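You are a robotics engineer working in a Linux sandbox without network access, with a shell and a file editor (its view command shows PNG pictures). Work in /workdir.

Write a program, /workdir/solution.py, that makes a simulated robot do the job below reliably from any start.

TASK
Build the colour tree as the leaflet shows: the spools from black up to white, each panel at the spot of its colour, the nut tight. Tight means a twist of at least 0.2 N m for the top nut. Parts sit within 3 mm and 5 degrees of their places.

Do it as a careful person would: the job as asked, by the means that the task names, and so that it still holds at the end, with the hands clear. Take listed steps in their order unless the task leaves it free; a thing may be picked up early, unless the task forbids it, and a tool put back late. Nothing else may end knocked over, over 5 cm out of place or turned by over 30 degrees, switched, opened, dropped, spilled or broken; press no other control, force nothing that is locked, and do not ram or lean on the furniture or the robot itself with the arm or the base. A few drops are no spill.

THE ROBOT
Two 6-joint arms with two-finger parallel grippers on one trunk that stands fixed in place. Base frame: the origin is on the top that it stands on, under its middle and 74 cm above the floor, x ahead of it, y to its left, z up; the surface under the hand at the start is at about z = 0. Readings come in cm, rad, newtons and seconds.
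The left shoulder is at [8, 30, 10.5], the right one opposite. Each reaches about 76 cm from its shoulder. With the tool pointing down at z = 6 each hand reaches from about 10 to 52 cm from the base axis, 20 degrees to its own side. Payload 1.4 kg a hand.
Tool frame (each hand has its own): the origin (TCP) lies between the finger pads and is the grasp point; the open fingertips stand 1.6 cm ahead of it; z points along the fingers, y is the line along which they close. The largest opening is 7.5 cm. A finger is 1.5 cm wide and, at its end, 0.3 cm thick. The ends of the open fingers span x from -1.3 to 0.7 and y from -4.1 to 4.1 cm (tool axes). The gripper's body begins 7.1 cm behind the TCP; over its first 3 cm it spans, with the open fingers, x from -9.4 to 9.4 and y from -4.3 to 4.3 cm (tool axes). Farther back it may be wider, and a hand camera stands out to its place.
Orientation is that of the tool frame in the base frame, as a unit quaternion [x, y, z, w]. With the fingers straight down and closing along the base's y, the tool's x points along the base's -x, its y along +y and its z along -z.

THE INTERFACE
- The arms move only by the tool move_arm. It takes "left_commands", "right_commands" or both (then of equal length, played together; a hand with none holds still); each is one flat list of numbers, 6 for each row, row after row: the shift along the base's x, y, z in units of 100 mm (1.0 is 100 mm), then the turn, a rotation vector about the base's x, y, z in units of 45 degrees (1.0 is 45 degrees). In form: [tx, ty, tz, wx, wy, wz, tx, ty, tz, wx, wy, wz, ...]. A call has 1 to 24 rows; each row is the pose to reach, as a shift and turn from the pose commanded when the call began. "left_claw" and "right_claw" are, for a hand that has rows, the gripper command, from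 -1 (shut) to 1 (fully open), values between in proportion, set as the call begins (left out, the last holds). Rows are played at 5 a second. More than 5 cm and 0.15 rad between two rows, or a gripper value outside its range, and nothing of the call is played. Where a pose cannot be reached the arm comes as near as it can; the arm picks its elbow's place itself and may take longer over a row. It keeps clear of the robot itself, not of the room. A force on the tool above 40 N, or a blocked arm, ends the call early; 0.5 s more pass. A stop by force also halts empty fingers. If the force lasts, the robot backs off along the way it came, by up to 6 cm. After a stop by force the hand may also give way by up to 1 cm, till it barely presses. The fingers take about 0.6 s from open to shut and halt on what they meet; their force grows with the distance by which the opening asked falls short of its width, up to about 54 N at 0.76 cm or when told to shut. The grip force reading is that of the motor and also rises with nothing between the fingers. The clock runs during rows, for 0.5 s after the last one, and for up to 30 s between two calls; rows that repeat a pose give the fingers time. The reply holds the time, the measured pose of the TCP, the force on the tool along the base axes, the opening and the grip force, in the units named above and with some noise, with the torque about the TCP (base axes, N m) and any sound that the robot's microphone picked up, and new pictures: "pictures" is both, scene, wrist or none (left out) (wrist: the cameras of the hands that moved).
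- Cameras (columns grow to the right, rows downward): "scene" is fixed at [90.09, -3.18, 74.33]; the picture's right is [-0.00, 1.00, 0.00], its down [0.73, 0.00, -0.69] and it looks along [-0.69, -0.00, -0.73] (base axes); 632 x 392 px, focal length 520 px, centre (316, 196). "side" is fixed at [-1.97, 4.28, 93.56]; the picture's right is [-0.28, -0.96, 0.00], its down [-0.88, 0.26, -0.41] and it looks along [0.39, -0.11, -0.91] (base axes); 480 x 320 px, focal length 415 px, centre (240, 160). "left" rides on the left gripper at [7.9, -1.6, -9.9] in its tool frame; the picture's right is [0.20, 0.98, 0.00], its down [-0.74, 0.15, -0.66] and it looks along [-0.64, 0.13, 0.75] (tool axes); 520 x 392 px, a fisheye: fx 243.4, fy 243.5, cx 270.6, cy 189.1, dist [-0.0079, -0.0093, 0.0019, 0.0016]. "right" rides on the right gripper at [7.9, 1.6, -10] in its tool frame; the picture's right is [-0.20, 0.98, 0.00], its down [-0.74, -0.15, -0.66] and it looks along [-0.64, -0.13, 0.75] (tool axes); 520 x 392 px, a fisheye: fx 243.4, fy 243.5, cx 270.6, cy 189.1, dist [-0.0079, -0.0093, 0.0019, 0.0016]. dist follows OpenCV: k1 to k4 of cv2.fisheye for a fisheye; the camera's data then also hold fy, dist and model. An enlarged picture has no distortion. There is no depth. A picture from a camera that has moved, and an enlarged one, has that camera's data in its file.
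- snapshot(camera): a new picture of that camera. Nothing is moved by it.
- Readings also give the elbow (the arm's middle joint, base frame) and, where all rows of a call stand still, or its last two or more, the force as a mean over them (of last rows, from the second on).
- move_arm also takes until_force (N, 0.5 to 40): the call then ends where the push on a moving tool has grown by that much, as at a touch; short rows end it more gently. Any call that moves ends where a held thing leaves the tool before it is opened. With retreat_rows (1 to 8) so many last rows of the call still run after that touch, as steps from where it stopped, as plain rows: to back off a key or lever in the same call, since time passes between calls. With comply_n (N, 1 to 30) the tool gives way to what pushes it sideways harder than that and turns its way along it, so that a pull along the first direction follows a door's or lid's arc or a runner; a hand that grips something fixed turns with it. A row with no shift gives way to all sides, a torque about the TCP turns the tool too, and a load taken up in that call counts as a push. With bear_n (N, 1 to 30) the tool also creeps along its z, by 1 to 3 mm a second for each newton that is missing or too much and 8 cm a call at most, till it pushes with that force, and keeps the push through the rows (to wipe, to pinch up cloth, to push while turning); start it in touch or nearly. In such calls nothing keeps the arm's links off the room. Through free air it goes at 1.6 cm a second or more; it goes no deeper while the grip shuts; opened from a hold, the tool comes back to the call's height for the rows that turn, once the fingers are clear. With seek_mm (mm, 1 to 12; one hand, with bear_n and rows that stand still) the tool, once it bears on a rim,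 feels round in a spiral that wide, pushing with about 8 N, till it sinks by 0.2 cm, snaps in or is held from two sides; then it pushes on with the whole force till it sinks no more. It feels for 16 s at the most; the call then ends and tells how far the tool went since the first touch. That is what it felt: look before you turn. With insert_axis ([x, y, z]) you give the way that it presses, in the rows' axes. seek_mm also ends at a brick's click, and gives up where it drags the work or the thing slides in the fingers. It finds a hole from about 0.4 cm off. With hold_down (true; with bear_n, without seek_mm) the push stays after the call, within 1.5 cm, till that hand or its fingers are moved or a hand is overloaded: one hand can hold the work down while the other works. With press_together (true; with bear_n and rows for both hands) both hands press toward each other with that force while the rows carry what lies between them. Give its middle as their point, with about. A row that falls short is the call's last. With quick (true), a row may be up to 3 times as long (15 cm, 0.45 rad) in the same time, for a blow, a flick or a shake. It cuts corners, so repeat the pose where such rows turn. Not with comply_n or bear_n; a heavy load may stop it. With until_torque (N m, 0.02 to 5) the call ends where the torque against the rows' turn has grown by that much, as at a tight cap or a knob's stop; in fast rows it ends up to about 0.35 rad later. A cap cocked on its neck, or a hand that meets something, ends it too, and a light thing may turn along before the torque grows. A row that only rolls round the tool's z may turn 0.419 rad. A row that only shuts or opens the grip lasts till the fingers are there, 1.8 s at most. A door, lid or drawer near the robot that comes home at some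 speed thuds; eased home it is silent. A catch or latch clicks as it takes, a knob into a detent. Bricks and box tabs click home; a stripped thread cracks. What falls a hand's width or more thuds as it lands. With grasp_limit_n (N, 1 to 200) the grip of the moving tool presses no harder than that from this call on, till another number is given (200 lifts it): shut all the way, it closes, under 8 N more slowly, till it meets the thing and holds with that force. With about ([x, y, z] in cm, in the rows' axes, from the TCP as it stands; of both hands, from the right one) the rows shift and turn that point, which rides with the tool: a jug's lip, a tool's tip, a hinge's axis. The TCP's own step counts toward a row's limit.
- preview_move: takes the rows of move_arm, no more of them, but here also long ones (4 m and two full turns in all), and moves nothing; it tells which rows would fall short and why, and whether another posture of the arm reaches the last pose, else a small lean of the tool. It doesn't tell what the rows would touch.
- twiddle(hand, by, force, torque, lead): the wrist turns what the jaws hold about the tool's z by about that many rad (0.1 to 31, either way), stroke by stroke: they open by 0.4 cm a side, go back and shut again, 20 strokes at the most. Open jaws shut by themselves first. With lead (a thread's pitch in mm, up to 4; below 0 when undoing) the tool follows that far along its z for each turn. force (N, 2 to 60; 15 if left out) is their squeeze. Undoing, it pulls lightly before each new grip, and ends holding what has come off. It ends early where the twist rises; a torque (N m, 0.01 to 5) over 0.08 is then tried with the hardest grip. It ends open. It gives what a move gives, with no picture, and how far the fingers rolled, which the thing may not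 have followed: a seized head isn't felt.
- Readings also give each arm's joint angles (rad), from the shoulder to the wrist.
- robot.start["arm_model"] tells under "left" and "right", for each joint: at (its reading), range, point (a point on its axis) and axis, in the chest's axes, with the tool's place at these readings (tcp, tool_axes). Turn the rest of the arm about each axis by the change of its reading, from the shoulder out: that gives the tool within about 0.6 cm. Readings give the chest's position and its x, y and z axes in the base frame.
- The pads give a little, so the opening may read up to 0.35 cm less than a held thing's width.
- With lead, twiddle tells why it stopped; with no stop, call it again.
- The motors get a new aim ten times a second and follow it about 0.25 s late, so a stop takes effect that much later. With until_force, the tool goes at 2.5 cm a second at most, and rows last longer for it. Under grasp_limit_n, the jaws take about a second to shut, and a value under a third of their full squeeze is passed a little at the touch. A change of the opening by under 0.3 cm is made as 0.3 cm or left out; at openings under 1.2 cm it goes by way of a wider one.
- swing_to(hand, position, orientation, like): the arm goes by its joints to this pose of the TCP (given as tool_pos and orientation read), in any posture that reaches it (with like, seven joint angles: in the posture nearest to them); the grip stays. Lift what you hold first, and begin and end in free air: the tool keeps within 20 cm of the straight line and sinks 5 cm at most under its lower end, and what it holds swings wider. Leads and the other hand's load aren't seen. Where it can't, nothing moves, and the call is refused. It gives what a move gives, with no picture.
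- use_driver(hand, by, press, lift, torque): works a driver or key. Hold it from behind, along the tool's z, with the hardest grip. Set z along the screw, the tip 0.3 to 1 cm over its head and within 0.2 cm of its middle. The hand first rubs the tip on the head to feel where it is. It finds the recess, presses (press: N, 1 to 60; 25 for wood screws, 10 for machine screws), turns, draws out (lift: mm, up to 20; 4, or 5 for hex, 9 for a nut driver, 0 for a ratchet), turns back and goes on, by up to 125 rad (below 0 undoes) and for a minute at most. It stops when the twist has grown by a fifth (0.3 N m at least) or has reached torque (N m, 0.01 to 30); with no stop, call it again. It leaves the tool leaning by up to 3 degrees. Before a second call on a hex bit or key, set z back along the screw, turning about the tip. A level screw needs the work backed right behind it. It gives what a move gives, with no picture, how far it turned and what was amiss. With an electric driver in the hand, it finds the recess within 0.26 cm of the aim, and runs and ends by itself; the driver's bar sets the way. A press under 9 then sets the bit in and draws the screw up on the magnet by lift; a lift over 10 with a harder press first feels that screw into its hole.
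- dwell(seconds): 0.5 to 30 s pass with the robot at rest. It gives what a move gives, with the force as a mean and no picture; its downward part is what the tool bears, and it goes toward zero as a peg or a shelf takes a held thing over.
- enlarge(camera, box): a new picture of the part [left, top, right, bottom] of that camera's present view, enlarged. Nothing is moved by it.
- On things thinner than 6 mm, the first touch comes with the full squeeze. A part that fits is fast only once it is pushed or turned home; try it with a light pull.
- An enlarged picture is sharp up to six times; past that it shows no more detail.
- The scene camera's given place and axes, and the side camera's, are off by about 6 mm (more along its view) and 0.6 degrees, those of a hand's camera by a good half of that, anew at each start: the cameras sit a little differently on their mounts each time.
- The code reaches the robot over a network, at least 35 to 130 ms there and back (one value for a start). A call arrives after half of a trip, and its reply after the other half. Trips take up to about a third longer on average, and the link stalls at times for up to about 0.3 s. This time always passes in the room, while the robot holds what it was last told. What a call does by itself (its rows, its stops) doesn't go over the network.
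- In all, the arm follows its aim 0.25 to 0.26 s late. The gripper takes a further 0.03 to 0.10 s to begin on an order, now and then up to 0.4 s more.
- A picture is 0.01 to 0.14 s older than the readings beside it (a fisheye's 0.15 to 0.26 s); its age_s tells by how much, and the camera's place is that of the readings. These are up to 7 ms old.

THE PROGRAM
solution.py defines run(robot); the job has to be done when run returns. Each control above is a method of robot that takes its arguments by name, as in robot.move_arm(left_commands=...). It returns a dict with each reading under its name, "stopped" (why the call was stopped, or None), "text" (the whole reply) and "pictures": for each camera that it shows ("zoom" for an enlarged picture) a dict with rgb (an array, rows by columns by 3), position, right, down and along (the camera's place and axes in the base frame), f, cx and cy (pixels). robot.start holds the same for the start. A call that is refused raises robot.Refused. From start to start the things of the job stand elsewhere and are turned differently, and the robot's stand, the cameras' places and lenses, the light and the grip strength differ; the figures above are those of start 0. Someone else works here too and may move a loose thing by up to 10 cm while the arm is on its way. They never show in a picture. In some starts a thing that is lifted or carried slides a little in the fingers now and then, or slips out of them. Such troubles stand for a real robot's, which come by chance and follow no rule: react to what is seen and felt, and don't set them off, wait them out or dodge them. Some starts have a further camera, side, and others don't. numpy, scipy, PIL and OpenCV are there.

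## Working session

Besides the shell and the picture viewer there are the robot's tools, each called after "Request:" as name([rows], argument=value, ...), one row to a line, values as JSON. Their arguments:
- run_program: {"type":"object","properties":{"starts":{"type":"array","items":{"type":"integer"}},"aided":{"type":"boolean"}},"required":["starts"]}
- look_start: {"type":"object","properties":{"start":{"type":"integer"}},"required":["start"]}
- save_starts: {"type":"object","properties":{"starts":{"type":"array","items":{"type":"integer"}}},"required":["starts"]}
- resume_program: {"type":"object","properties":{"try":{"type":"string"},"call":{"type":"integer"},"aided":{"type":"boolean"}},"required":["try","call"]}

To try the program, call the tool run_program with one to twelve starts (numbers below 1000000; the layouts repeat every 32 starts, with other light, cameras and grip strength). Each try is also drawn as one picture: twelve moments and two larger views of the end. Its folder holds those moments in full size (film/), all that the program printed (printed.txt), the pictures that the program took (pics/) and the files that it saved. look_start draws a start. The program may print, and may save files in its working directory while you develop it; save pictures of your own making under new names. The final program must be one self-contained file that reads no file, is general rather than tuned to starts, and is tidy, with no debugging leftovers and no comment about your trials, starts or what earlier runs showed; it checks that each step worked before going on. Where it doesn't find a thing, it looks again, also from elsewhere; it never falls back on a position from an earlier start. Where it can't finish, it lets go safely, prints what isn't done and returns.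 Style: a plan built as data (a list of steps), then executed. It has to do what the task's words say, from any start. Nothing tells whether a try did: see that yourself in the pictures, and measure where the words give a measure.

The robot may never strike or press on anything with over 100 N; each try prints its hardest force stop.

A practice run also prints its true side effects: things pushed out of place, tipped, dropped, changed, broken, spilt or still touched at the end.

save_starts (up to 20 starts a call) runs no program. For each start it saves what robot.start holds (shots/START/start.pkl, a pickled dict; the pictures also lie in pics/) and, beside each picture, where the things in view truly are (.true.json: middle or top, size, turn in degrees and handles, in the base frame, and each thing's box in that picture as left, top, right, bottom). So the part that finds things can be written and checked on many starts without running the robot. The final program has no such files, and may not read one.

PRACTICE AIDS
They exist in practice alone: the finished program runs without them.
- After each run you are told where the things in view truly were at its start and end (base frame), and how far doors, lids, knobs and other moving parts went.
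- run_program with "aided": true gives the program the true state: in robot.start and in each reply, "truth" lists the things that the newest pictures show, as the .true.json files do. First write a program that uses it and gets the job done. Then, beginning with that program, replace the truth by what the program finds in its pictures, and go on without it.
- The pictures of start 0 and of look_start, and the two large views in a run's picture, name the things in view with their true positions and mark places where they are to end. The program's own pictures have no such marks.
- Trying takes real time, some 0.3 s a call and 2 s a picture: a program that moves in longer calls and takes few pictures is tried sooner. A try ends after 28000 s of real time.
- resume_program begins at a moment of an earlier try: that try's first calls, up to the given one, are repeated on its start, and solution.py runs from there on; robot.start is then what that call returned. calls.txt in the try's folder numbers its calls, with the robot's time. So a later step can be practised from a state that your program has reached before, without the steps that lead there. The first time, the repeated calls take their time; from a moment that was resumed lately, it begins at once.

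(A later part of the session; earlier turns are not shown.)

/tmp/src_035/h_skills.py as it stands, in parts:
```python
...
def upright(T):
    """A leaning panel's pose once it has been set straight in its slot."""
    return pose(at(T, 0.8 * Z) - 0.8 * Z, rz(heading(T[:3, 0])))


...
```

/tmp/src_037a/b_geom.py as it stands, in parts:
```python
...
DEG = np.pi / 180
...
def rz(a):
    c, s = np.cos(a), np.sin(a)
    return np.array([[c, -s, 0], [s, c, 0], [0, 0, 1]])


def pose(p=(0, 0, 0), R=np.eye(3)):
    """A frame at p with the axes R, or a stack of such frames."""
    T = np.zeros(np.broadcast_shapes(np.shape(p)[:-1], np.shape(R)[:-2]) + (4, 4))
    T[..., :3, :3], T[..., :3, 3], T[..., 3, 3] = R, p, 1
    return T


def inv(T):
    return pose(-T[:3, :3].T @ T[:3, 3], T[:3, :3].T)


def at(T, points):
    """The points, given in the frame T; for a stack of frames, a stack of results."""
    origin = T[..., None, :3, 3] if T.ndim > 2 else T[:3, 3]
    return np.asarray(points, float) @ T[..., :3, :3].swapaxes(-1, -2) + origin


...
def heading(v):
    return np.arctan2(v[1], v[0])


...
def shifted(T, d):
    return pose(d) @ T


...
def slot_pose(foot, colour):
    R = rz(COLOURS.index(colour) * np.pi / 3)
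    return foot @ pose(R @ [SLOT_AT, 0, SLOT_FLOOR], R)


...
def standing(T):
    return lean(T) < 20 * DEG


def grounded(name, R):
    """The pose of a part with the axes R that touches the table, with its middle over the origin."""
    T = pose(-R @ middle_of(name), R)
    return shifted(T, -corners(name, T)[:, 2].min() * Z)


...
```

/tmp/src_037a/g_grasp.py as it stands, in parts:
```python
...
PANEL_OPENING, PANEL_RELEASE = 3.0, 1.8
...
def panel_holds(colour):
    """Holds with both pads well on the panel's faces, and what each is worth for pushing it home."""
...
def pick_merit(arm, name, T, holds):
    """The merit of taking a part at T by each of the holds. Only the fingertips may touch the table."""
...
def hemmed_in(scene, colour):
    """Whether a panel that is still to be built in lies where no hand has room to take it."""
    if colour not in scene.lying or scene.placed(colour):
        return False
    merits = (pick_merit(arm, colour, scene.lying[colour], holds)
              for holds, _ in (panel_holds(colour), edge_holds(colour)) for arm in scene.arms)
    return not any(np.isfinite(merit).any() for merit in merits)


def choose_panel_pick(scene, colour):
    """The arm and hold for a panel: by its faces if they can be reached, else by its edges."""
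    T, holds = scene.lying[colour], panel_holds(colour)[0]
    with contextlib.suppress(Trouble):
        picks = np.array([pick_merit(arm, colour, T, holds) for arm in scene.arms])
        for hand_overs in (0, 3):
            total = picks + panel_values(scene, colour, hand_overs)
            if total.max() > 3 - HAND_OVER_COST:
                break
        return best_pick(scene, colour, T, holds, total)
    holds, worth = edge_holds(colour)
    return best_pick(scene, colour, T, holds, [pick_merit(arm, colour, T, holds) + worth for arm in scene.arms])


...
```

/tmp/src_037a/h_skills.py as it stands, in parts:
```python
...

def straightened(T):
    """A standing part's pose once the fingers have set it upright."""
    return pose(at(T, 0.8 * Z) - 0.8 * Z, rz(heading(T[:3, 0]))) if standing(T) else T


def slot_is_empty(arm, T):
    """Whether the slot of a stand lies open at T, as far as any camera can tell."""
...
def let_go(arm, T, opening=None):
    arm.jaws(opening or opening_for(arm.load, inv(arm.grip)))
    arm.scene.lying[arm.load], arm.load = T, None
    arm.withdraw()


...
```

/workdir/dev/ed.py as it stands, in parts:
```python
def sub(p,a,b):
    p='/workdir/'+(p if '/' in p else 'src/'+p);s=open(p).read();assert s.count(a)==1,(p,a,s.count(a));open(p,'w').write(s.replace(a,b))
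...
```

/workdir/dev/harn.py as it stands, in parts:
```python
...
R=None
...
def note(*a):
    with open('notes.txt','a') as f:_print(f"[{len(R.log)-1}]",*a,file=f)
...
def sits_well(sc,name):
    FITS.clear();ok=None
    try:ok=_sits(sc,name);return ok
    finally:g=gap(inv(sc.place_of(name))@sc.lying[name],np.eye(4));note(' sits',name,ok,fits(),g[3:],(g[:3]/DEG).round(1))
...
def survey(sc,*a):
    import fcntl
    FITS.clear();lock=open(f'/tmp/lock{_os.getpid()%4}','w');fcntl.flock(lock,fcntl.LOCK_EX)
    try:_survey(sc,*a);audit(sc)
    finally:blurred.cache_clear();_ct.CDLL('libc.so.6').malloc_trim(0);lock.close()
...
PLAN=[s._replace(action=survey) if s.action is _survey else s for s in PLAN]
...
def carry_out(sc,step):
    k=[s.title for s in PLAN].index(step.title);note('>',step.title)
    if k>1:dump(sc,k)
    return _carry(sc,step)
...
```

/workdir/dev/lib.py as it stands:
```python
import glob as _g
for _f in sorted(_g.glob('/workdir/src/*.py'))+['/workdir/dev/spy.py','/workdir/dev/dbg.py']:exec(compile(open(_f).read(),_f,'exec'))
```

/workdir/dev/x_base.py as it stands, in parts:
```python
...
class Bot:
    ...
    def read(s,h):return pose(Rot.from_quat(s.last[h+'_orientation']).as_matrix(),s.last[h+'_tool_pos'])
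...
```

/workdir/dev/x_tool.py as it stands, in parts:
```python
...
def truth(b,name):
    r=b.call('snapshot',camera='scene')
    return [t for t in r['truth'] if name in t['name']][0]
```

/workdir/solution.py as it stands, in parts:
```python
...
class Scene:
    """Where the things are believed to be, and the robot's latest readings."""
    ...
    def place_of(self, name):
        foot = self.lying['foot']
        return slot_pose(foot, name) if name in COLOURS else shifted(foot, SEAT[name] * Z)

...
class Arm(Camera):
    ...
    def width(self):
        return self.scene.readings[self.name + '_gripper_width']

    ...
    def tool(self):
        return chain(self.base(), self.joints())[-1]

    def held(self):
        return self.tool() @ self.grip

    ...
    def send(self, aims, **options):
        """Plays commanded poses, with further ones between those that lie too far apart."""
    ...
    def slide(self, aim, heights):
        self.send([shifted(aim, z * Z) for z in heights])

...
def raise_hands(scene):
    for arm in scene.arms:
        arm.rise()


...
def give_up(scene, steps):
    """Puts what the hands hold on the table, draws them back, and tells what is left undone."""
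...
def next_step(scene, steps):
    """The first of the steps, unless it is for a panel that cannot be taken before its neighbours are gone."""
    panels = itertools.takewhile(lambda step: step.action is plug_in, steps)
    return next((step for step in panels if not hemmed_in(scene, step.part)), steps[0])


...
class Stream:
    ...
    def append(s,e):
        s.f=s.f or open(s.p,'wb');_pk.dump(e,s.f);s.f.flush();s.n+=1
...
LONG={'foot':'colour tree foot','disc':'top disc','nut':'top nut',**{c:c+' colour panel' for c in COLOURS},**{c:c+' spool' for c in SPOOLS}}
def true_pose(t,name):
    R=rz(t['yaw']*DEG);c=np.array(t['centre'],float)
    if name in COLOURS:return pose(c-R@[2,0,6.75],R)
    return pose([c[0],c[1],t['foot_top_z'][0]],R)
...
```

```bash
cd /workdir; export OMP_NUM_THREADS=1 OPENBLAS_NUM_THREADS=1; python dev/m51.py 037 | head -120
```

```text
100 420 yel l z11 a30 Fy+1 Fz9 w0.45 dy+0.00 +1| w1.85 dy+0.00 +3| w1.05 dy-0.01 -0| w1.85 dy-0.01 -0| w1.85 dy+0.39 -0| w1.85 dy+0.14 -0|
100 515 ora r z9 a-61 Fy-0 Fz9 w0.42 dy+0.00 +1| w1.82 dy-0.02 +2| w1.01 dy-0.02 +0| w1.82 dy-0.02 +0| w1.82 dy+0.30 +0| w1.82 dy+0.09 +0|
100 609 red r z7 a-60 Fy-1 Fz6 w0.42 dy+0.00 -0| w1.82 dy+0.03 +3| w1.01 dy-0.02 -2| w1.82 dy-0.14 -2| w1.82 dy-0.17 -2| w1.82 dy+47.29 -2|
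100 721 pur l z8 a-45 Fy-0 Fz7 w0.42 dy+0.00 +0| w1.82 dy+0.00 +0| w1.01 dy+0.00 +0| w1.82 dy+0.00 +0| w1.82 dy-0.46 +0| w1.82 dy-0.43 +0|
100 848 blu r z14 a39 Fy-1 Fz4 w0.38 dy+0.00 -1| w1.78 dy-0.04 -3| w1.01 dy+0.07 +1| w1.78 dy+0.01 -1| w1.78 dy-0.22 +0| w1.78 dy-11.43 +0|
100 909 gre l z13 a34 Fy+0 Fz5 w0.38 dy+0.00 -1| w1.78 dy-0.02 -0| w1.01 dy-0.03 -0| w1.78 dy-0.04 -0| w1.78 dy-0.38 -0| w1.78 dy-0.35 -0|
102 429 yel r z11 a-18 Fy-1 Fz12 w0.41 dy+0.00 -0| w1.81 dy+0.12 -0| w1.01 dy+0.11 -0| w1.81 dy+0.13 -0| w1.81 dy+0.35 -0| w1.81 dy-10.46 -0|
102 492 ora l z13 a40 Fy+2 Fz5 w0.41 dy+0.00 -2| w1.81 dy-0.06 -3| w1.01 dy-0.09 -3| w1.81 dy-0.05 -3| w1.81 dy+0.14 -3| w1.81 dy-14.37 -3|
102 519 ora r z14 a-34 Fy-0 Fz10 w0.41 dy+0.00 -0| w1.81 dy-0.01 -0| w1.01 dy-0.00 -0| w1.81 dy-0.04 -0| w1.81 dy-0.14 -0| w3.01 dy-0.11 -0|
102 585 red r z10 a16 Fy-1 Fz10 w0.43 dy+0.00 +2| w1.82 dy-0.00 +2| w1.03 dy-0.00 +2| w1.82 dy-0.01 +2| w1.82 dy+0.04 +2| w1.82 dy-3.14 +2|
102 614 red l z10 a-28 Fy+3 Fz5 w0.42 dy+0.00 +0| w1.82 dy+0.09 -3| w1.02 dy+0.06 +2| w1.82 dy+0.05 +2| w1.82 dy+0.21 +2| w3.02 dy+0.19 +2|
102 636 red l z10 a-28 Fy-1 Fz4 w0.41 dy+0.00 +1| w1.81 dy+0.05 +0| w1.01 dy+0.08 -0| w1.81 dy+0.08 -0| w1.81 dy+0.22 -0| w3.01 dy+0.32 -0|
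102 737 pur l z7 a-41 Fy+1 Fz10 w0.43 dy+0.00 -1| w1.82 dy-0.00 -0| w1.03 dy-0.03 -0| w1.82 dy-0.01 -0| w1.82 dy-0.21 -0| w1.82 dy-0.17 -0|
102 851 blu l z7 a-63 Fy+2 Fz4 w0.43 dy+0.00 -1| w1.82 dy+0.04 -0| w1.03 dy+0.07 -0| w1.82 dy+0.13 -0| w1.82 dy-0.17 -0| w1.82 dy-0.01 -0|
102 917 gre r z12 a17 Fy+1 Fz5 w0.43 dy+0.00 -1| w1.82 dy+0.10 -0| w1.03 dy+0.03 -0| w1.82 dy+0.16 -0| w1.82 dy+0.12 -0| w1.82 dy-35.02 -0|
103 363 yel l z11 a-44 Fy+0 Fz7 w0.44 dy+0.00 -1| w1.85 dy-0.02 -0| w1.03 dy-0.01 -0| w1.85 dy+0.00 -0| w1.85 dy+0.06 -0| w1.85 dy+0.05 -0|
103 585 ora l z11 a-63 Fy-1 Fz6 w0.42 dy+0.00 -1| w1.83 dy-0.04 +0| w1.01 dy-0.02 -0| w1.83 dy-0.09 -0| w1.83 dy-0.33 -0| w1.83 dy-0.31 -0|
103 738 red l z10 a11 Fy-2 Fz3 w0.42 dy+0.00 +1| w1.83 dy-0.05 +0| w1.01 dy-0.08 +0| w1.83 dy+0.00 +0| w1.83 dy-0.41 +0| w1.83 dy+0.02 +0|
103 813 pur l z13 a29 Fy-0 Fz5 w0.42 dy+0.00 +1| w1.80 dy+0.02 +0| w1.01 dy+0.06 +0| w1.80 dy-0.05 +0| w1.80 dy-0.08 +0| w1.80 dy-0.08 +0|
103 878 blu l z11 a24 Fy+3 Fz3 w0.40 dy+0.00 +1| w1.80 dy+0.05 +3| w0.99 dy+0.09 -0| w1.80 dy+0.09 +3| w1.80 dy+0.43 +3| w1.80 dy+0.44 +3|
103 909 blu l z13 a34 Fy-1 Fz1 w0.40 dy+0.00 +1| w1.80 dy-0.03 +3| w0.99 dy-0.02 +2| w1.80 dy+0.03 +3| w1.80 dy+0.40 +3| w1.80 dy+0.29 +3|
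103 940 blu l z13 a34 Fy+2 Fz7 w0.40 dy+0.00 +0| w1.80 dy-0.01 +3| w0.99 dy-0.06 -0| w1.80 dy-0.03 -1| w1.80 dy+0.43 +2| w1.80 dy-13.93 +2|
103 1031 gre l z6 a-56 Fy+0 Fz3 w0.44 dy+0.00 +1| w1.83 dy+0.01 +1| w1.03 dy+0.02 -0| w1.83 dy+0.03 -0| w1.83 dy+0.25 -0| w1.83 dy+0.23 -0|
103 1332 blu r z7 a-60 Fy+1 Fz2 w0.44 dy+0.00 +1| w1.83 dy+0.09 -3| w1.03 dy+0.08 +3| w1.83 dy+0.10 +3| w1.83 dy+0.61 +3| w3.04 dy+0.59 +3|
103 1363 blu r z7 a-60 Fy+3 Fz1 w0.44 dy+0.00 +0| w1.83 dy-0.06 -3| w1.03 dy+0.04 +3| w1.83 dy+0.08 +3| w1.83 dy+0.45 +3| w3.04 dy+0.39 +3|
103 1389 blu r z7 a-60 Fy-2 Fz3 w0.42 dy+0.00 +1| w1.83 dy-0.03 +1| w1.01 dy-0.03 +1| w1.83 dy-0.03 +1| w1.83 dy+0.42 +1| w1.83 dy+0.18 +1|
104 466 ora r z12 a36 Fy-2 Fz4 w0.41 dy+0.00 -1| w1.81 dy-0.02 -0| w1.01 dy-0.03 -0| w1.81 dy-0.03 -0| w1.81 dy-0.25 -0| w1.81 dy-0.21 -0|
104 565 red r z10 a13 Fy+0 Fz6 w0.42 dy+0.00 -1| w1.82 dy+0.01 -0| w1.02 dy+0.00 -0| w1.82 dy+0.01 -0| w1.82 dy+0.08 -0| w1.82 dy+0.03 -0|
104 717 pur r z10 a21 Fy+1 Fz6 w0.41 dy+0.00 +1| w1.81 dy+0.03 +2| w0.99 dy+0.03 +2| w1.81 dy+0.03 +3| w1.81 dy+0.59 +3| w1.81 dy+0.55 +3|
105 472 yel l z11 a-28 Fy+2 Fz8 w0.42 dy+0.00 +0| w1.83 dy+0.07 +0| w1.03 dy+0.06 +0| w1.83 dy+0.09 +0| w1.83 dy+0.47 +0| w1.83 dy+0.45 +0|
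105 578 ora l z12 a-47 Fy+0 Fz9 w0.44 dy+0.00 +2| w1.85 dy+0.02 +0| w1.05 dy+0.02 +0| w1.85 dy+0.01 +0| w1.85 dy+0.17 +0| w1.85 dy-0.05 +0|
105 650 red r z14 a44 Fy-2 Fz6 w0.40 dy+0.00 +1| w1.81 dy-0.04 +1| w1.01 dy-0.08 +0| w1.81 dy-0.08 +0| w1.81 dy-0.49 +0| w1.81 dy-0.30 +0|
105 708 pur l z13 a31 Fy-1 Fz4 w0.40 dy+0.00 +1| w1.81 dy-0.12 +1| w1.01 dy-0.20 +1| w1.81 dy-0.11 +1| w1.81 dy-0.16 +1| w1.81 dy-0.15 +1|
105 768 blu l z10 a24 Fy-0 Fz6 w0.42 dy+0.00 +1| w1.83 dy-0.09 +0| w1.03 dy-0.09 +0| w1.83 dy-0.09 +0| w1.83 dy+0.15 +0| w1.83 dy+0.17 +0|
105 886 gre r z10 a-59 Fy-1 Fz5 w0.42 dy+0.00 +1| w1.83 dy-0.01 +1| w1.03 dy-0.01 +0| w1.83 dy-0.01 +0| w1.83 dy+0.54 +1| w1.83 dy-7.26 +1|
108 542 yel l z11 a16 Fy+1 Fz3 w0.42 dy+0.00 +2| w1.82 dy+0.06 +3| w1.01 dy+0.05 +3| w1.82 dy+0.10 +3| w1.82 dy+0.76 +3| w1.82 dy+0.75 +3|
108 565 yel l z13 a39 Fy+1 Fz7 w0.42 dy+0.00 +1| w1.81 dy-0.03 +3| w1.01 dy-0.07 +0| w1.81 dy-0.09 -0| w1.81 dy+0.54 -0| w1.81 dy-0.05 -0|
108 817 ora r z11 a-68 Fy+0 Fz7 w0.43 dy+0.00 +1| w1.83 dy+0.01 +0| w1.03 dy+0.03 +0| w1.83 dy+0.00 +0| w1.83 dy+0.27 +0| w1.83 dy+0.32 +0|
108 906 red l z9 a-32 Fy+0 Fz9 w0.42 dy+0.00 +1| w1.82 dy-0.00 +0| w1.01 dy-0.05 +0| w1.82 dy+0.08 +0| w1.82 dy+0.51 +0| w1.82 dy+0.25 +0|
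108 1016 pur l z8 a-43 Fy+0 Fz6 w0.43 dy+0.00 -1| w1.83 dy-0.06 +0| w1.03 dy-0.04 +0| w1.83 dy-0.04 +0| w1.83 dy-0.42 -1| w1.83 dy-0.00 -1|
108 1077 blu l z11 a23 Fy-2 Fz8 w0.42 dy+0.00 +1| w1.81 dy+0.01 +0| w1.01 dy+0.01 +0| w1.81 dy+0.01 +0| w1.81 dy-0.68 -3| w1.81 dy-0.05 -3|
108 1108 blu l z10 a23 Fy-0 Fz4 w0.42 dy+0.00 -0| w1.82 dy-0.01 +0| w1.01 dy-0.01 +0| w1.82 dy-0.01 +0| w1.82 dy-0.41 +0| w1.82 dy-1.19 +0|
108 1401 gre l z10 a18 Fy-0 Fz7 w0.42 dy+0.00 +2| w1.82 dy-0.06 +3| w1.01 dy-0.10 +3| w1.82 dy-0.12 +3| w1.82 dy+0.08 +3| w1.82 dy+0.08 +3|
108 1428 gre l z10 a23 Fy+0 Fz5 w0.42 dy+0.00 -1| w1.82 dy-0.07 +2| w1.01 dy-0.01 -2| w1.82 dy-0.06 -2| w1.82 dy-0.14 -2| w1.82 dy-0.11 -2|
108 1457 gre l z10 a24 Fy-0 Fz7 w0.42 dy+0.00 +0| w1.82 dy-0.08 +0| w1.01 dy-0.03 +0| w1.82 dy-0.08 +0| w1.82 dy-0.22 +0| w1.82 dy-0.09 +0|
109 377 yel l z12 a-46 Fy+0 Fz6 w0.44 dy+0.00 +0| w1.84 dy+0.02 +0| w1.03 dy+0.15 +0| w1.84 dy+0.11 +0| w1.84 dy+0.04 +1| w1.84 dy-0.06 +1|
109 483 ora l z11 a-33 Fy-0 Fz6 w0.41 dy+0.00 -1| w1.82 dy-0.01 +1| w1.01 dy-0.08 +0| w1.82 dy-0.03 +0| w1.82 dy-0.46 +0| w1.82 dy-0.42 +0|
109 586 red l z9 a-1 Fy-1 Fz1 w0.44 dy+0.00 -1| w1.84 dy-0.01 -3| w1.03 dy-0.04 +1| w1.84 dy-0.06 +1| w1.84 dy-0.26 -3| w1.84 dy-0.27 -3|
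109 614 red l z8 a-1 Fy-3 Fz4 w0.41 dy+0.00 -0| w1.82 dy+0.01 +2| w1.01 dy+0.00 +2| w1.82 dy+0.02 +2| w1.82 dy-0.20 -1| w1.82 dy-0.13 -1|
109 670 pur l z13 a31 Fy-2 Fz5 w0.41 dy+0.00 -1| w1.82 dy-0.07 +0| w1.01 dy-0.05 -0| w1.82 dy+0.00 +2| w1.82 dy-0.45 -0| w1.82 dy-0.44 -0|
109 735 blu l z14 a32 Fy+1 Fz3 w0.41 dy+0.00 -1| w1.82 dy-0.03 +0| w1.01 dy+0.03 +0| w1.82 dy+0.01 +0| w1.82 dy+0.17 +0| w1.82 dy+0.17 +0|
109 843 gre r z9 a-58 Fy+1 Fz2 w0.44 dy+0.00 +1| w1.84 dy+0.13 +0| w1.03 dy+0.11 +0| w1.84 dy+0.13 +0| w1.84 dy+0.33 +0| w1.84 dy-15.70 +0|
111 467 yel r z11 a-59 Fy-1 Fz6 w0.43 dy+0.00 -1| w1.81 dy-0.02 +1| w1.03 dy-0.02 -0| w1.81 dy+0.03 -0| w1.81 dy-0.61 -0| w1.81 dy+54.66 -0|
111 576 ora l z10 a-30 Fy+1 Fz11 w0.43 dy+0.00 -1| w1.81 dy-0.08 +1| w1.03 dy-0.07 -3| w1.81 dy-0.07 -3| w1.81 dy-0.34 -3| w1.81 dy-0.14 -3|
111 603 ora l z13 a-30 Fy+0 Fz5 w0.41 dy+0.00 +0| w1.81 dy-0.03 +3| w1.00 dy-0.06 -1| w1.81 dy+0.00 -1| w1.81 dy-0.30 -1| w3.00 dy-0.32 -1|
111 657 red l z10 a29 Fy+0 Fz2 w0.41 dy+0.00 +1| w1.81 dy-0.13 +2| w1.00 dy-0.16 -3| w1.81 dy-0.16 -3| w1.81 dy-0.28 -3| w3.32 dy-0.25 -3|
t96 410 yel r z11 a-18 Fy+3 Fz5 w0.41 dy+0.00 +0| w1.80 dy+0.02 +0| w1.02 dy+0.18 +0| w1.80 dy+0.12 -3| w1.80 dy+0.36 +0| w1.80 dy+0.18 +0|
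t96 503 ora r z7 a-60 Fy-1 Fz13 w0.41 dy+0.00 +0| w1.84 dy-0.03 -3| w1.02 dy-0.03 +3| w1.84 dy+0.01 +3| w1.84 dy+0.22 +3| w1.84 dy+0.09 +3|
t96 535 ora r z12 a-45 Fy+0 Fz5 w0.44 dy+0.00 +0| w1.84 dy+0.02 +3| w1.02 dy+0.03 -1| w1.84 dy+0.03 -1| w1.84 dy+0.20 -1| w3.03 dy+0.22 -1|
t96 623 red l z10 a-66 Fy-2 Fz8 w0.41 dy+0.00 +0| w1.84 dy+0.08 +0| w1.02 dy+0.14 -0| w1.84 dy+0.13 -0| w1.84 dy+0.80 +0| w1.84 dy+0.74 +0|
t96 742 pur l z10 a-65 Fy+1 Fz6 w0.41 dy+0.00 -0| w1.84 dy+0.06 -2| w1.02 dy-0.07 -2| w1.84 dy+0.00 -2| w1.84 dy-0.51 -2| w1.84 dy-0.25 -2|
t96 876 blu r z13 a30 Fy+0 Fz5 w0.41 dy+0.00 -1| w1.80 dy+0.04 +0| w0.99 dy+0.01 +0| w1.80 dy+0.00 +0| w1.80 dy-0.11 +0| w1.80 dy-0.14 +0|
t96 952 gre r z13 a28 Fy+3 Fz4 w0.41 dy+0.00 +1| w1.80 dy+0.03 +2| w0.99 dy-0.01 +0| w1.80 dy-0.01 -2| w1.80 dy+0.26 +0| w1.80 dy+0.23 +0|
t96 1226 ora r z9 a-46 Fy+1 Fz9 w0.41 dy+0.00 +0| w1.84 dy+0.04 +0| w1.02 dy+0.07 +0| w1.84 dy+0.05 +0| w1.84 dy+0.17 +0| w1.84 dy+0.08 +0|
t96 1279 pur l z10 a-65 Fy+0 Fz4 w0.41 dy+0.00 -1| w1.84 dy-0.00 +3| w1.02 dy-0.01 -3| w1.84 dy-0.01 -3| w1.84 dy-0.41 -3| w1.84 dy-0.29 -3|
t96 1308 pur l z10 a-65 Fy-0 Fz2 w0.41 dy+0.00 -1| w1.84 dy+0.03 -3| w1.02 dy-0.11 -3| w1.84 dy+0.00 -3| w1.84 dy-0.48 -3| w1.84 dy-0.12 -3|
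t96 1338 pur l z10 a-65 Fy-0 Fz3 w0.41 dy+0.00 -1| w1.84 dy-0.08 -2| w1.02 dy-0.00 -2| w1.84 dy-0.03 -2| w1.84 dy-0.45 -2| w1.84 dy-0.28 -2|
t98 386 yel r z11 a-59 Fy-1 Fz7 w0.42 dy+0.00 -0| w1.82 dy-0.06 -1| w1.02 dy+0.03 -0| w1.82 dy-0.05 -0| w1.82 dy-0.48 -0| w1.82 dy+50.07 -0|
t98 503 ora l z11 a-61 Fy+0 Fz8 w0.42 dy+0.00 -1| w1.82 dy-0.01 +2| w1.02 dy-0.03 -3| w1.82 dy-0.03 -3| w1.82 dy-0.72 -3| w1.82 dy-0.69 -3|
t98 534 ora l z12 a-47 Fy-2 Fz6 w0.42 dy+0.00 -0| w1.82 dy-0.03 -3| w1.02 dy-0.04 +1| w1.82 dy-0.05 -2| w1.82 dy-0.70 -2| w3.04 dy-0.59 -2|
t98 637 red l z9 a-3 Fy-2 Fz8 w0.42 dy+0.00 +0| w1.82 dy-0.03 +0| w1.02 dy-0.04 +0| w1.82 dy-0.08 +0| w1.82 dy-0.49 -3| w1.82 dy-0.50 -3|
t98 666 red l z8 a-2 Fy-2 Fz2 w0.42 dy+0.00 -0| w1.82 dy+0.01 +1| w1.02 dy-0.02 +1| w1.82 dy+0.00 +1| w1.82 dy-0.24 -0| w1.82 dy+0.81 -0|
t98 728 pur l z13 a28 Fy-2 Fz6 w0.38 dy+0.00 -1| w1.79 dy-0.04 -0| w0.99 dy+0.01 -0| w1.79 dy-0.08 -0| w1.79 dy-0.26 -0| w1.79 dy-0.29 -0|
t98 793 blu l z10 a23 Fy+1 Fz7 w0.42 dy+0.00 +1| w1.82 dy+0.04 -0| w1.02 dy+0.05 -0| w1.82 dy+0.02 -0| w1.82 dy+0.27 -0| w1.82 dy+0.05 -0|
t98 879 gre l z10 a25 Fy+2 Fz7 w0.42 dy+0.00 -1| w1.82 dy+0.05 -0| w1.02 dy+0.06 -0| w1.82 dy+0.06 -0| w1.82 dy+0.24 -0| w1.82 dy-1.75 -0|
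t98 1147 ora l z9 a-47 Fy-1 Fz4 w0.42 dy+0.00 -0| w1.82 dy+0.01 +3| w1.02 dy+0.01 -2| w1.82 dy+0.01 -3| w1.82 dy-0.79 -3| w3.04 dy-0.70 -3|
t98 1176 ora l z9 a-47 Fy-1 Fz4 w0.45 dy+0.00 -0| w1.82 dy+0.12 +3| w1.02 dy+0.14 -2| w1.82 dy-0.00 -3| w1.82 dy-0.69 -3| w3.04 dy-0.62 -3|
t98 1203 ora l z9 a-47 Fy-1 Fz0 w0.42 dy+0.00 -0| w1.82 dy+0.03 +3| w1.02 dy-0.08 -2| w1.82 dy-0.10 -3| w1.82 dy-0.66 -3| w3.04 dy-0.57 -3|
t98 1229 ora l z10 a-47 Fy+3 Fz7 w0.42 dy+0.00 -1| w1.82 dy+0.03 +0| w1.02 dy+0.03 -0| w1.82 dy+0.03 -0| w1.82 dy-0.69 -3| w3.33 dy-0.72 -3|
t98 1343 ora l z10 a-47 Fy+2 Fz4 w0.42 dy+0.00 -1| w1.82 dy+0.04 +2| w1.02 dy+0.04 -3| w1.82 dy+0.04 -3| w1.82 dy-0.71 -3| w3.01 dy-0.64 -3|
t98 1368 ora l z10 a-47 Fy-0 Fz10 w0.42 dy+0.00 -0| w1.82 dy-0.03 -0| w1.02 dy-0.03 -0| w1.82 dy-0.04 -0| w1.82 dy-0.82 -0| w1.82 dy-6.88 -0|
```

```bash
cd /workdir; export OMP_NUM_THREADS=1 OPENBLAS_NUM_THREADS=1; cat dev/m50.py; cat dev/spy.py; python dev/mv.py 037 | head -80
```

```text
# true tilt history of the panels once on the tree
exec(open('/workdir/dev/lib.py').read())
import re
for d in sorted(glob.glob(f'/workdir/runs/{sys.argv[1]}*')):
    steps=[(int(m[1]),m[2]) for m in re.finditer(r'\[(\d+)\] > (.*)',open(d+'/notes.txt').read())]
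    H={c:[] for c in COLOURS};F=None;i=-1
    with open(d+'/log.pkl','rb') as f:
      while 1:
        try:n,k,r=pickle.load(f);i+=1
        except Exception:break
        if not isinstance(r,dict):continue
        th={t['name']:t for t in r.get('truth') or []}
        if LONG['foot'] in th:F=true_pose(th[LONG['foot']],'foot')
        for c in COLOURS:
            t=th.get(LONG[c])
            if t and F is not None:
                e=at(inv(slot_pose(F,c)),t['centre'])-(2,0,6.75)
                if norm(e)<.6:
                    if not H[c] or H[c][-1][2]!=t['tilt']:H[c].append([i,i,t['tilt'],e[1]])
                    H[c][-1][1]=i
    print(d[-8:],' '.join(f"{i}:{s.split()[2][:3] if s[0] in 'ps' else s[:3]}" for i,s in steps[7:]))
    for c in COLOURS:print('   ',c[:3],' '.join(f"{a}-{b}:{t}({y:+.2f})" for a,b,t,y in H[c]))


# ---- dev only: logs every call for replay
import pickle as _pk, traceback as _tb, time as _time
class Stream:
    def __init__(s,p):s.p=p;s.f=None;s.n=0
    def append(s,e):
        s.f=s.f or open(s.p,'wb');_pk.dump(e,s.f);s.f.flush();s.n+=1
    def __len__(s):return s.n
class Spy:
    def __init__(s,robot):
        s._r=robot;s.start=robot.start;s.Refused=robot.Refused;s.log=Stream('log.pkl');s.log.append(('start',{},robot.start));s.truth={}
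        s._see(robot.start)
    def _see(s,r):
        for t in r.get('truth',[]) or []:s.truth[t['name']]=t
    def __getattr__(s,name):
        f=getattr(s._r,name)
        def g(**k):
            try:r=f(**k)
            except s.Refused as e:
                s.log.append((name,k,'REFUSED '+str(e)));raise
            s._see(r)
            slim={a:b for a,b in r.items() if a!='text' or name!='move_arm' or r.get('stopped') or 'sound' in b or 'seek_mm' in k}
            if r.get('pictures'):slim['pictures']={c:dict(p,rgb=cv2.imencode('.png',np.ascontiguousarray(p['rgb']),[cv2.IMWRITE_PNG_COMPRESSION,1])[1]) for c,p in r['pictures'].items()}
            s.log.append((name,dict(k),slim));return r
        return g
    def save(s):pass
LONG={'foot':'colour tree foot','disc':'top disc','nut':'top nut',**{c:c+' colour panel' for c in COLOURS},**{c:c+' spool' for c in SPOOLS}}
def true_pose(t,name):
    R=rz(t['yaw']*DEG);c=np.array(t['centre'],float)
    if name in COLOURS:return pose(c-R@[2,0,6.75],R)
    return pose([c[0],c[1],t['foot_top_z'][0]],R)
np.set_printoptions(precision=2,suppress=True,linewidth=170)
037_start100 off: ['red 0.21/2']

037_start102 off: []

037_start103 off: ['blue 0.23/1']
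  [1331-1332] blue colour panel [39.1  7.5  7.7]->[39.8  7.5  7.7] yaw -89.0->-89.0 tilt 3 hand 1->0
  [1362-1363] blue colour panel [39.1  7.5  7.7]->[39.7  7.5  7.8] yaw -89.0->-89.0 tilt 3 hand 1->0
037_start104 off: 6

037_start105 off: []
  [87-88] black spool [28.4 -8.4  1.2]->[ 28.5 -13.5   1.2] yaw -79.0->-78.0 tilt 0 hand 48->9
037_start108 off: ['purple 0.13/2']

037_start109 off: []

037_start111 off: 6
  [216-217] light grey spool [24.   8.3  1.2]->[31.6  8.6  1.2] yaw -86.0->-87.0 tilt 0 hand 7->12
  [656-657] red colour panel [33.7 30.1  7.8]->[34.3 30.   7.8] yaw 84.0->84.0 tilt 3 hand 3->3
037_start96 off: ['purple 0.23/2']
  [502-503] orange colour panel [35.4 -6.9  7.7]->[35.8 -7.4  7.8] yaw -139.0->-139.0 tilt 3 hand 1->1
  [1278-1279] purple colour panel [38.5  2.4  7.8]->[39.2  2.5  7.7] yaw 101.0->101.0 tilt 3 hand 4->4
037_start98 off: []
```

```bash
cd /workdir; grep -n -A28 "> put the green" runs/037_start108/notes.txt | cut -c1-220; grep -n -A22 "> put the disc" runs/037_start102/notes.txt | cut -c1-220; cat dev/lib.py dev/dbg.py | head -80
```

```text
167:[1117] > put the green panel in its slot
168-[1123]  look l 0.80/314 [ 0.  -0.1  0. ] err[ 0.   -0.1  -0.02] tilt 2.8/2 yaw -0.3
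169-[1123] Trouble with "put the green panel in its slot": the left arm cannot reach
170-[1123] regain
171-[1203] survey foot [-0.  0.] 0.2 gre 0.0/-0 dis 0.2 nut 0.1 base [[0.9, 0.2], [1.4, 0.1]] t 1412
172-[1209]  look l 0.83/308 [ 0.1 -0.   0. ] err[0.04 0.01 0.03] tilt 3.1/2 yaw -0.2
173-[1209] Trouble with "put the green panel in its slot": the left arm cannot reach
174-[1209] regain
175-[1293] survey foot [-0.  0.] 0.2 gre 0.1/-0 dis 0.1 nut 0.1 base [[0.9, 0.2], [1.4, 0.1]] t 1539
176-[1299]  look l 0.84/304 [ 0.1 -0.1  0. ] err[ 0.11 -0.06 -0.01] tilt 2.9/2 yaw 0.5
177-[1301]  look ss 0.75/91 [-0.2  0.1 -0. ] err[-0.03 -0.03 -0.02] tilt 2.6/2 yaw -0.2
178-[1303]  loc l 0.55/192 [-0.2  0.3  0.1] err[-0.08  0.12  0.05] tilt 2.2/2 yaw -0.2
179-[1309]  empty True 0.99/11 cant 0.2
180-[1310]  look ss 0.82/77 [ 0.2 -0.   0. ] err[-0.04  0.03  0.2 ] tilt 0.4/0 yaw 0.4
181-[1312]  loc l 0.77/136 [ 0.1 -0.1 -0. ] err[-0.12 -0.03  0.15] tilt 0.3/0 yaw 0.4
182-[1314]  look ss 0.84/125 [-0.2 -0.  -0.2] err[-0.09  0.02 -0.02] tilt 88.4/89 yaw 1.0
183-[1316]  loc l 0.62/144 [-0.1 -0.  -0.1] err[-0.02  0.01  0.06] tilt 89.0/89 yaw 0.4
184-[1320]  look ss 0.84/125 0.37/91 0.41/91 0.81/125 [-0.1 -0.  -0.1] err[-0.15 -0.02 -0.04] tilt 89.0/89 yaw 0.1
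185-[1322]  loc r 0.69/92 [-0.   0.1  0. ] err[-0.15  0.14  0.09] tilt 89.0/89 yaw 0.2
186-[1333]  look ss 0.84/151 0.66/145 [-0.  -0.1 -0.1] err[-0.12  0.07 -0.  ] tilt 89.3/89 yaw -0.4
187-[1335]  loc r 0.83/196 [ 0.  0. -0.] err[-0.09  0.25  0.09] tilt 89.4/89 yaw -0.2
188-[1338]  look ss 0.86/164 0.82/144 [ 0.1 -0.2 -0.1] err[-0.08  0.07  0.02] tilt 88.1/88 yaw -0.2
189-[1340]  loc r 0.79/204 [-0.1 -0.   0.1] err[-0.3   0.25  0.23] tilt 88.3/88 yaw -0.1
190-[1344]  look ss 0.86/164 0.81/143 [ 0.2 -0.2 -0.2] err[-0.16 -0.02  0.01] tilt 88.1/88 yaw -0.1
191-[1346]  loc l 0.61/228 [-0.  -0.4 -0.1] err[-0.32 -0.19  0.1 ] tilt 88.3/88 yaw -0.3
192-[1356]  look ss 0.86/137 0.83/86 [0.1 0.2 0.1] err[-0.21  0.07  0.02] tilt 88.5/89 yaw -0.1
193-[1358]  loc l 0.78/172 [0.  0.1 0.1] err[-0.28  0.04  0.08] tilt 88.6/89 yaw -0.1
194-[1369]   w 0.58/1123 2 [ 1.8  -0.29  3.03] [-0.2  0.  -0.2] Fz 0
195-[1381]   w 0.40/48 2 [-0.12  0.1   1.67] [0.9 0.8 0.4] Fz 1
151:[927] > put the disc on the rod
152-[934]  loc l 0.74/238 [-0.3  0.1  0. ] err[-0.02  0.05  0.02] tilt 0.2/0
153-[936] Trouble with "put the disc on the rod": the left arm fell short
154-[936] regain
155-[1016] survey foot [0.1 0.1] -0.1 dis 0.1 nut 0.4 base [[-1.8, 0.0], [1.9, 0.0]] t 1229
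156-[1024]  loc r 0.74/236 [-0.  -0.1 -0. ] err[ 0.01 -0.08 -0.05] tilt 0.1/0
157-[1027] Trouble with "put the disc on the rod": the right arm fell short
158-[1027] regain
159-[1111] survey foot [0.1 0.1] -0.1 dis 0.1 nut 0.5 base [[-1.7, 0.1], [1.9, 0.1]] t 1354
160-[1128]  loc l 0.78/230 [-0.1 -0.1  0.2] err[-0.02 -0.1   0.2 ] tilt 0.3/0
161-[1136]  loc l 0.79/233 [-0.2  0.   0. ] err[-0.01  0.04  0.25] tilt 0.5/0
162-[1145]   w 0.63/1318 2 [-0.29  0.31 18.21] [0.9] Fz 0
163-[1158]   w 0.62/1227 2 [ 0.12 -0.1  16.53] [0.1] Fz 1
164-[1160]   tap lag 0.03 Fz 1 [ 0.02  0.04 -0.63]
165-[1168]  sits disc True 0.62/1130 0.76/999 0.84/327 0.81/226 [0.02 0.01 0.01] [-0.1 -0.   0. ]
166-[1168] > screw the nut on tight
167-[1174]  loc r 0.71/176 [0.1 0.2 0. ] err[ 0.6   0.07 -0.02] tilt 0.2/0
168-[1180]  loc r 0.65/168 [0.2 0.2 0. ] err[0.6  0.05 0.08] tilt 0.5/0
169-[1189]   w 0.00/0 2 [ 0.01  0.18 17.83] [0.6] Fz -2
170-[1197]   w 0.62/904 1 [ 0.02  0.06 16.36] [1.5] Fz 0
171-[1203]   w 0.63/892 1 [ 0.13 -0.11 16.65] [0.9] Fz 0
172-[1206]   tap lag 0.34 Fz 7 [ 0.06 -0.15 -0.17]
173-[1210]   w 0.65/332 1 [-0.01  0.02 16.17] [0.4] Fz 7
import glob as _g
for _f in sorted(_g.glob('/workdir/src/*.py'))+['/workdir/dev/spy.py','/workdir/dev/dbg.py']:exec(compile(open(_f).read(),_f,'exec'))
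import pickle,json,glob,time,sys
def draw(view,model,T,blockers=(),scale=1,im=None,col=None):
    if im is None:im=cv2.resize(np.uint8(np.clip(255*(view.rgb/255)**.8,0,255)),None,fx=scale,fy=scale,interpolation=cv2.INTER_CUBIC)
    s=Samples(view,model,T,blockers)
    if len(s.uv):
        o,w=s.candidates(3);m=(w*np.exp(-.5*o**2)).max(1)
        for u,k in zip(s.uv,m):
            cv2.circle(im,tuple(np.int32(((u+.5)*scale-.5)*16)),16,col or ((0,255,0) if k>.5 else (255,255,0) if k>.2 else (255,0,255)),-1,cv2.LINE_AA,4)
    return im
def sheet(ims,path,cols=3):
    h=max(i.shape[0] for i in ims);w=max(i.shape[1] for i in ims);rows=(len(ims)+cols-1)//cols
    M=np.zeros((h*rows,w*cols,3),np.uint8)
    for k,i in enumerate(ims):M[k//cols*h:k//cols*h+i.shape[0],k%cols*w:k%cols*w+i.shape[1]]=i
    cv2.imwrite(path,M[...,::-1])
np.set_printoptions(precision=2,suppress=True,linewidth=170)

def load(run):
    return unstream(f'/workdir/runs/{run}/log.pkl')
def unstream(p):
    o=[]
    with open(p,'rb') as f:
        try:
            while 1:o.append(pickle.load(f))
        except (EOFError,pickle.UnpicklingError):pass
    return o[0] if isinstance(o[0],list) else o
def pic(p):
    return p if p['rgb'].ndim==3 else dict(p,rgb=cv2.imdecode(p['rgb'],cv2.IMREAD_COLOR))
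class Stub:
    def __init__(s,start):s.start=start
def truths(run):
    th={}
    for n,k,r in load(run):
        if isinstance(r,dict):
            for t in r.get('truth') or []:th.setdefault(t['name'],t)
    return {n:true_pose(th[l],n) for n,l in LONG.items() if l in th}
class Replay:
    class Refused(Exception):pass
    class Done(BaseException):pass
    def __init__(s,run,upto=None):
        s.log=[e for e in load(run) if e[0]!='mark'];s.start=s.log[0][2];s.i=0;s.upto=upto or len(s.log)-1
    def __getattr__(s,name):
        def g(**k):
            if s.i>=s.upto:raise s.Done('end')
            s.i+=1;n,kk,r=s.log[s.i]
            if n!=name or kk.get('camera')!=k.get('camera'):raise s.Done(f'diverged at {s.i}: {n} vs {name}')
            if isinstance(r,str):raise s.Refused(r)
            return dict(r,text=r.get('text',''),pictures={c:pic(p) for c,p in (r.get('pictures') or {}).items()})
        return g
class Recs:
    def __init__(s,d):
        d=d if d[0]=='/' else '/workdir/runs/'+d
        s.log=unstream(d+'/log.pkl');s.r=unstream(d+'/fits.pkl')
    def views(s,rec):
        out=[]
        for tag,T in rec['views']:
            v=View(pic(list(s.log[tag][2]['pictures'].values())[0]));v.T=T.copy();out.append(v)
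        return out
    def model(s,rec):return tree_model(rec.get('parts') or {}) if rec['name']=='foot' else model_of(rec['name'])
    def blockers(s,rec):return [Solid(np.float64(c),np.float64(p)) for c,p in rec['blockers']]
    def show(s,rec,k=-1,T=None,scale=1):
        return draw(s.views(rec)[k],s.model(rec),rec['T'] if T is None else T,s.blockers(rec),scale)
def state(run,tag,call=None):
    """scene as dumped, with the readings of the last move up to call"""
    g={};exec(open('/workdir/dev/harn.py').read().split('def restore')[1].split('def run(')[0].join(['def restore','']),globals())
    log=load(run);rd=[e[2] for e in log[:(call or len(log))+1] if isinstance(e[2],dict) and 'time' in e[2] and 'left_tool_pos' in e[2]][-1]
    return restore(Stub(rd),f'/workdir/runs/{run}/state_{tag}.pkl')
def nearest(arm,q,opening=None,cargo=None):
    sc=arm.scene
    named=[(n,moved(SHAPE[n],T)) for n,T in sc.lying.items()]+[('stand',[s for T in sc.stands.values() for s in moved(STAND,T)]),('fix',FIXTURES),('leaf',sc.fixtures[len(FIXTURES):]),('table',[TABLE]),('other',sc.other(arm).solids())]
    return sorted((round(float(arm.clearance(q[None],s,opening,cargo)[0]),2),n) for n,s in named)[:3]
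Stub.Refused=KeyError
Stub.preview_move=lambda s,**k:dict(text='')
def album(run,tag,a,b):
    """the surveys of calls a..b, with the cameras' errors as dumped in a state; and the truths seen in them"""
    sc=state(run,tag,a);log=load(run);sv=[];th={}
    for i in range(a,b+1):
        n,k,r=log[i]
        if not isinstance(r,dict):continue
```

```bash
cd /workdir; export OMP_NUM_THREADS=1 OPENBLAS_NUM_THREADS=1
python - <<'E'
exec(open('dev/ed.py').read())
sub('src/g_grasp.py',"""    merits = (pick_merit(arm, colour, scene.lying[colour], holds)
""","""    merits = (pick_merit(arm, colour, straightened(scene.lying[colour]), holds)
""")
sub('src/g_grasp.py',"T, holds = scene.lying[colour], panel_holds(colour)[0]","T, holds = straightened(scene.lying[colour]), panel_holds(colour)[0]")
s='''def straightened(T):
    """A standing part's pose once the fingers have set it upright."""
    return pose(at(T, 0.8 * Z) - 0.8 * Z, rz(heading(T[:3, 0]))) if standing(T) else T


'''
sub('src/h_skills.py',s,'')
sub('src/b_geom.py','def grounded(name, R):',s+'def grounded(name, R):')
E
cat > dev/e17.py <<'E'
def J(arm,w,n=2,**o):arm.send([arm.aim]*n,**{arm.name+'_claw':2*w/7.5-1},**o)
def state_of(arm,colour):
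    t=R.truth[LONG[colour]];F=true_pose(R.truth[LONG['foot']],'foot');e=at(inv(slot_pose(F,colour)),t['centre'])[1]
    return f"{arm.width():.2f}:{t['tilt']}({e:+.2f})"
VARS=dict(A=[(1.8,2),(1.0,2),(1.8,3)],B=[(.75,4),(1.8,3)],C=[(0,4,2),(.75,4),(1.8,3)],D=[(1.8,2),(.65,4),(1.8,3)],E=['up',(.75,4),(1.8,3)],
  F=[(.75,4),(1.1,4),(1.8,3)],G=[(1.8,2),(0,4,1),(.8,4),(1.8,3)])
rng=np.random.default_rng(5)
def press_home(arm):
    colour=arm.load;slot=arm.scene.place_of(colour)
    arm.slide(arm.aim,np.linspace(0,slot[2,3]-arm.held()[2,3]-0.15,6)[1:]);low=arm.aim
    first=True
    for rep in range(3):
        for v in rng.permutation(list(VARS)):
            dy=0
            if not first:
                J(arm,0,3,grasp_limit_n=200);dy=rng.normal(0,.12)
                arm.send([shifted(low,z*Z+dy*slot[:3,1]) for z in (.4,.9,1.1,1.1,.9,.6,.3,0)])
            first=False
            rel=inv(slot)@arm.held();tcp=at(inv(slot),arm.tool()[:3,3]);o=[state_of(arm,colour)];fz=arm.scene.readings[arm.name+'_contact_force'][2]
            for s in VARS[v]:
                if s=='up':arm.slide(arm.aim,[.2,.4,.4])
                else:J(arm,s[0],s[1],**(dict(grasp_limit_n=s[2]) if len(s)>2 else {}))
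                o.append(state_of(arm,colour))
            note('VAR',v,colour[:3],f"z{tcp[2]:.0f} y{tcp[1]:+.2f} roll{rel[2,1]/DEG:+.1f} Fz{fz:.0f}",*o)
    let_go(arm,slot,PANEL_RELEASE)
def true_up(sc,colour):sits_well(sc,colour)
def main(r):
    sc=Scene(r);raise_hands(sc);survey(sc);steps=list(PLAN[7:13]);globals()['ATTEMPTS']=2
    for _ in range(4):
        st=next_step(sc,steps);steps.remove(st)
        if not carry_out(sc,st):give_up(sc,[st])
E
./build.sh dev/harn.py dev/e17.py; python -c "import ast;ast.parse(open('solution.py').read())"
```

```text
(no output)
```

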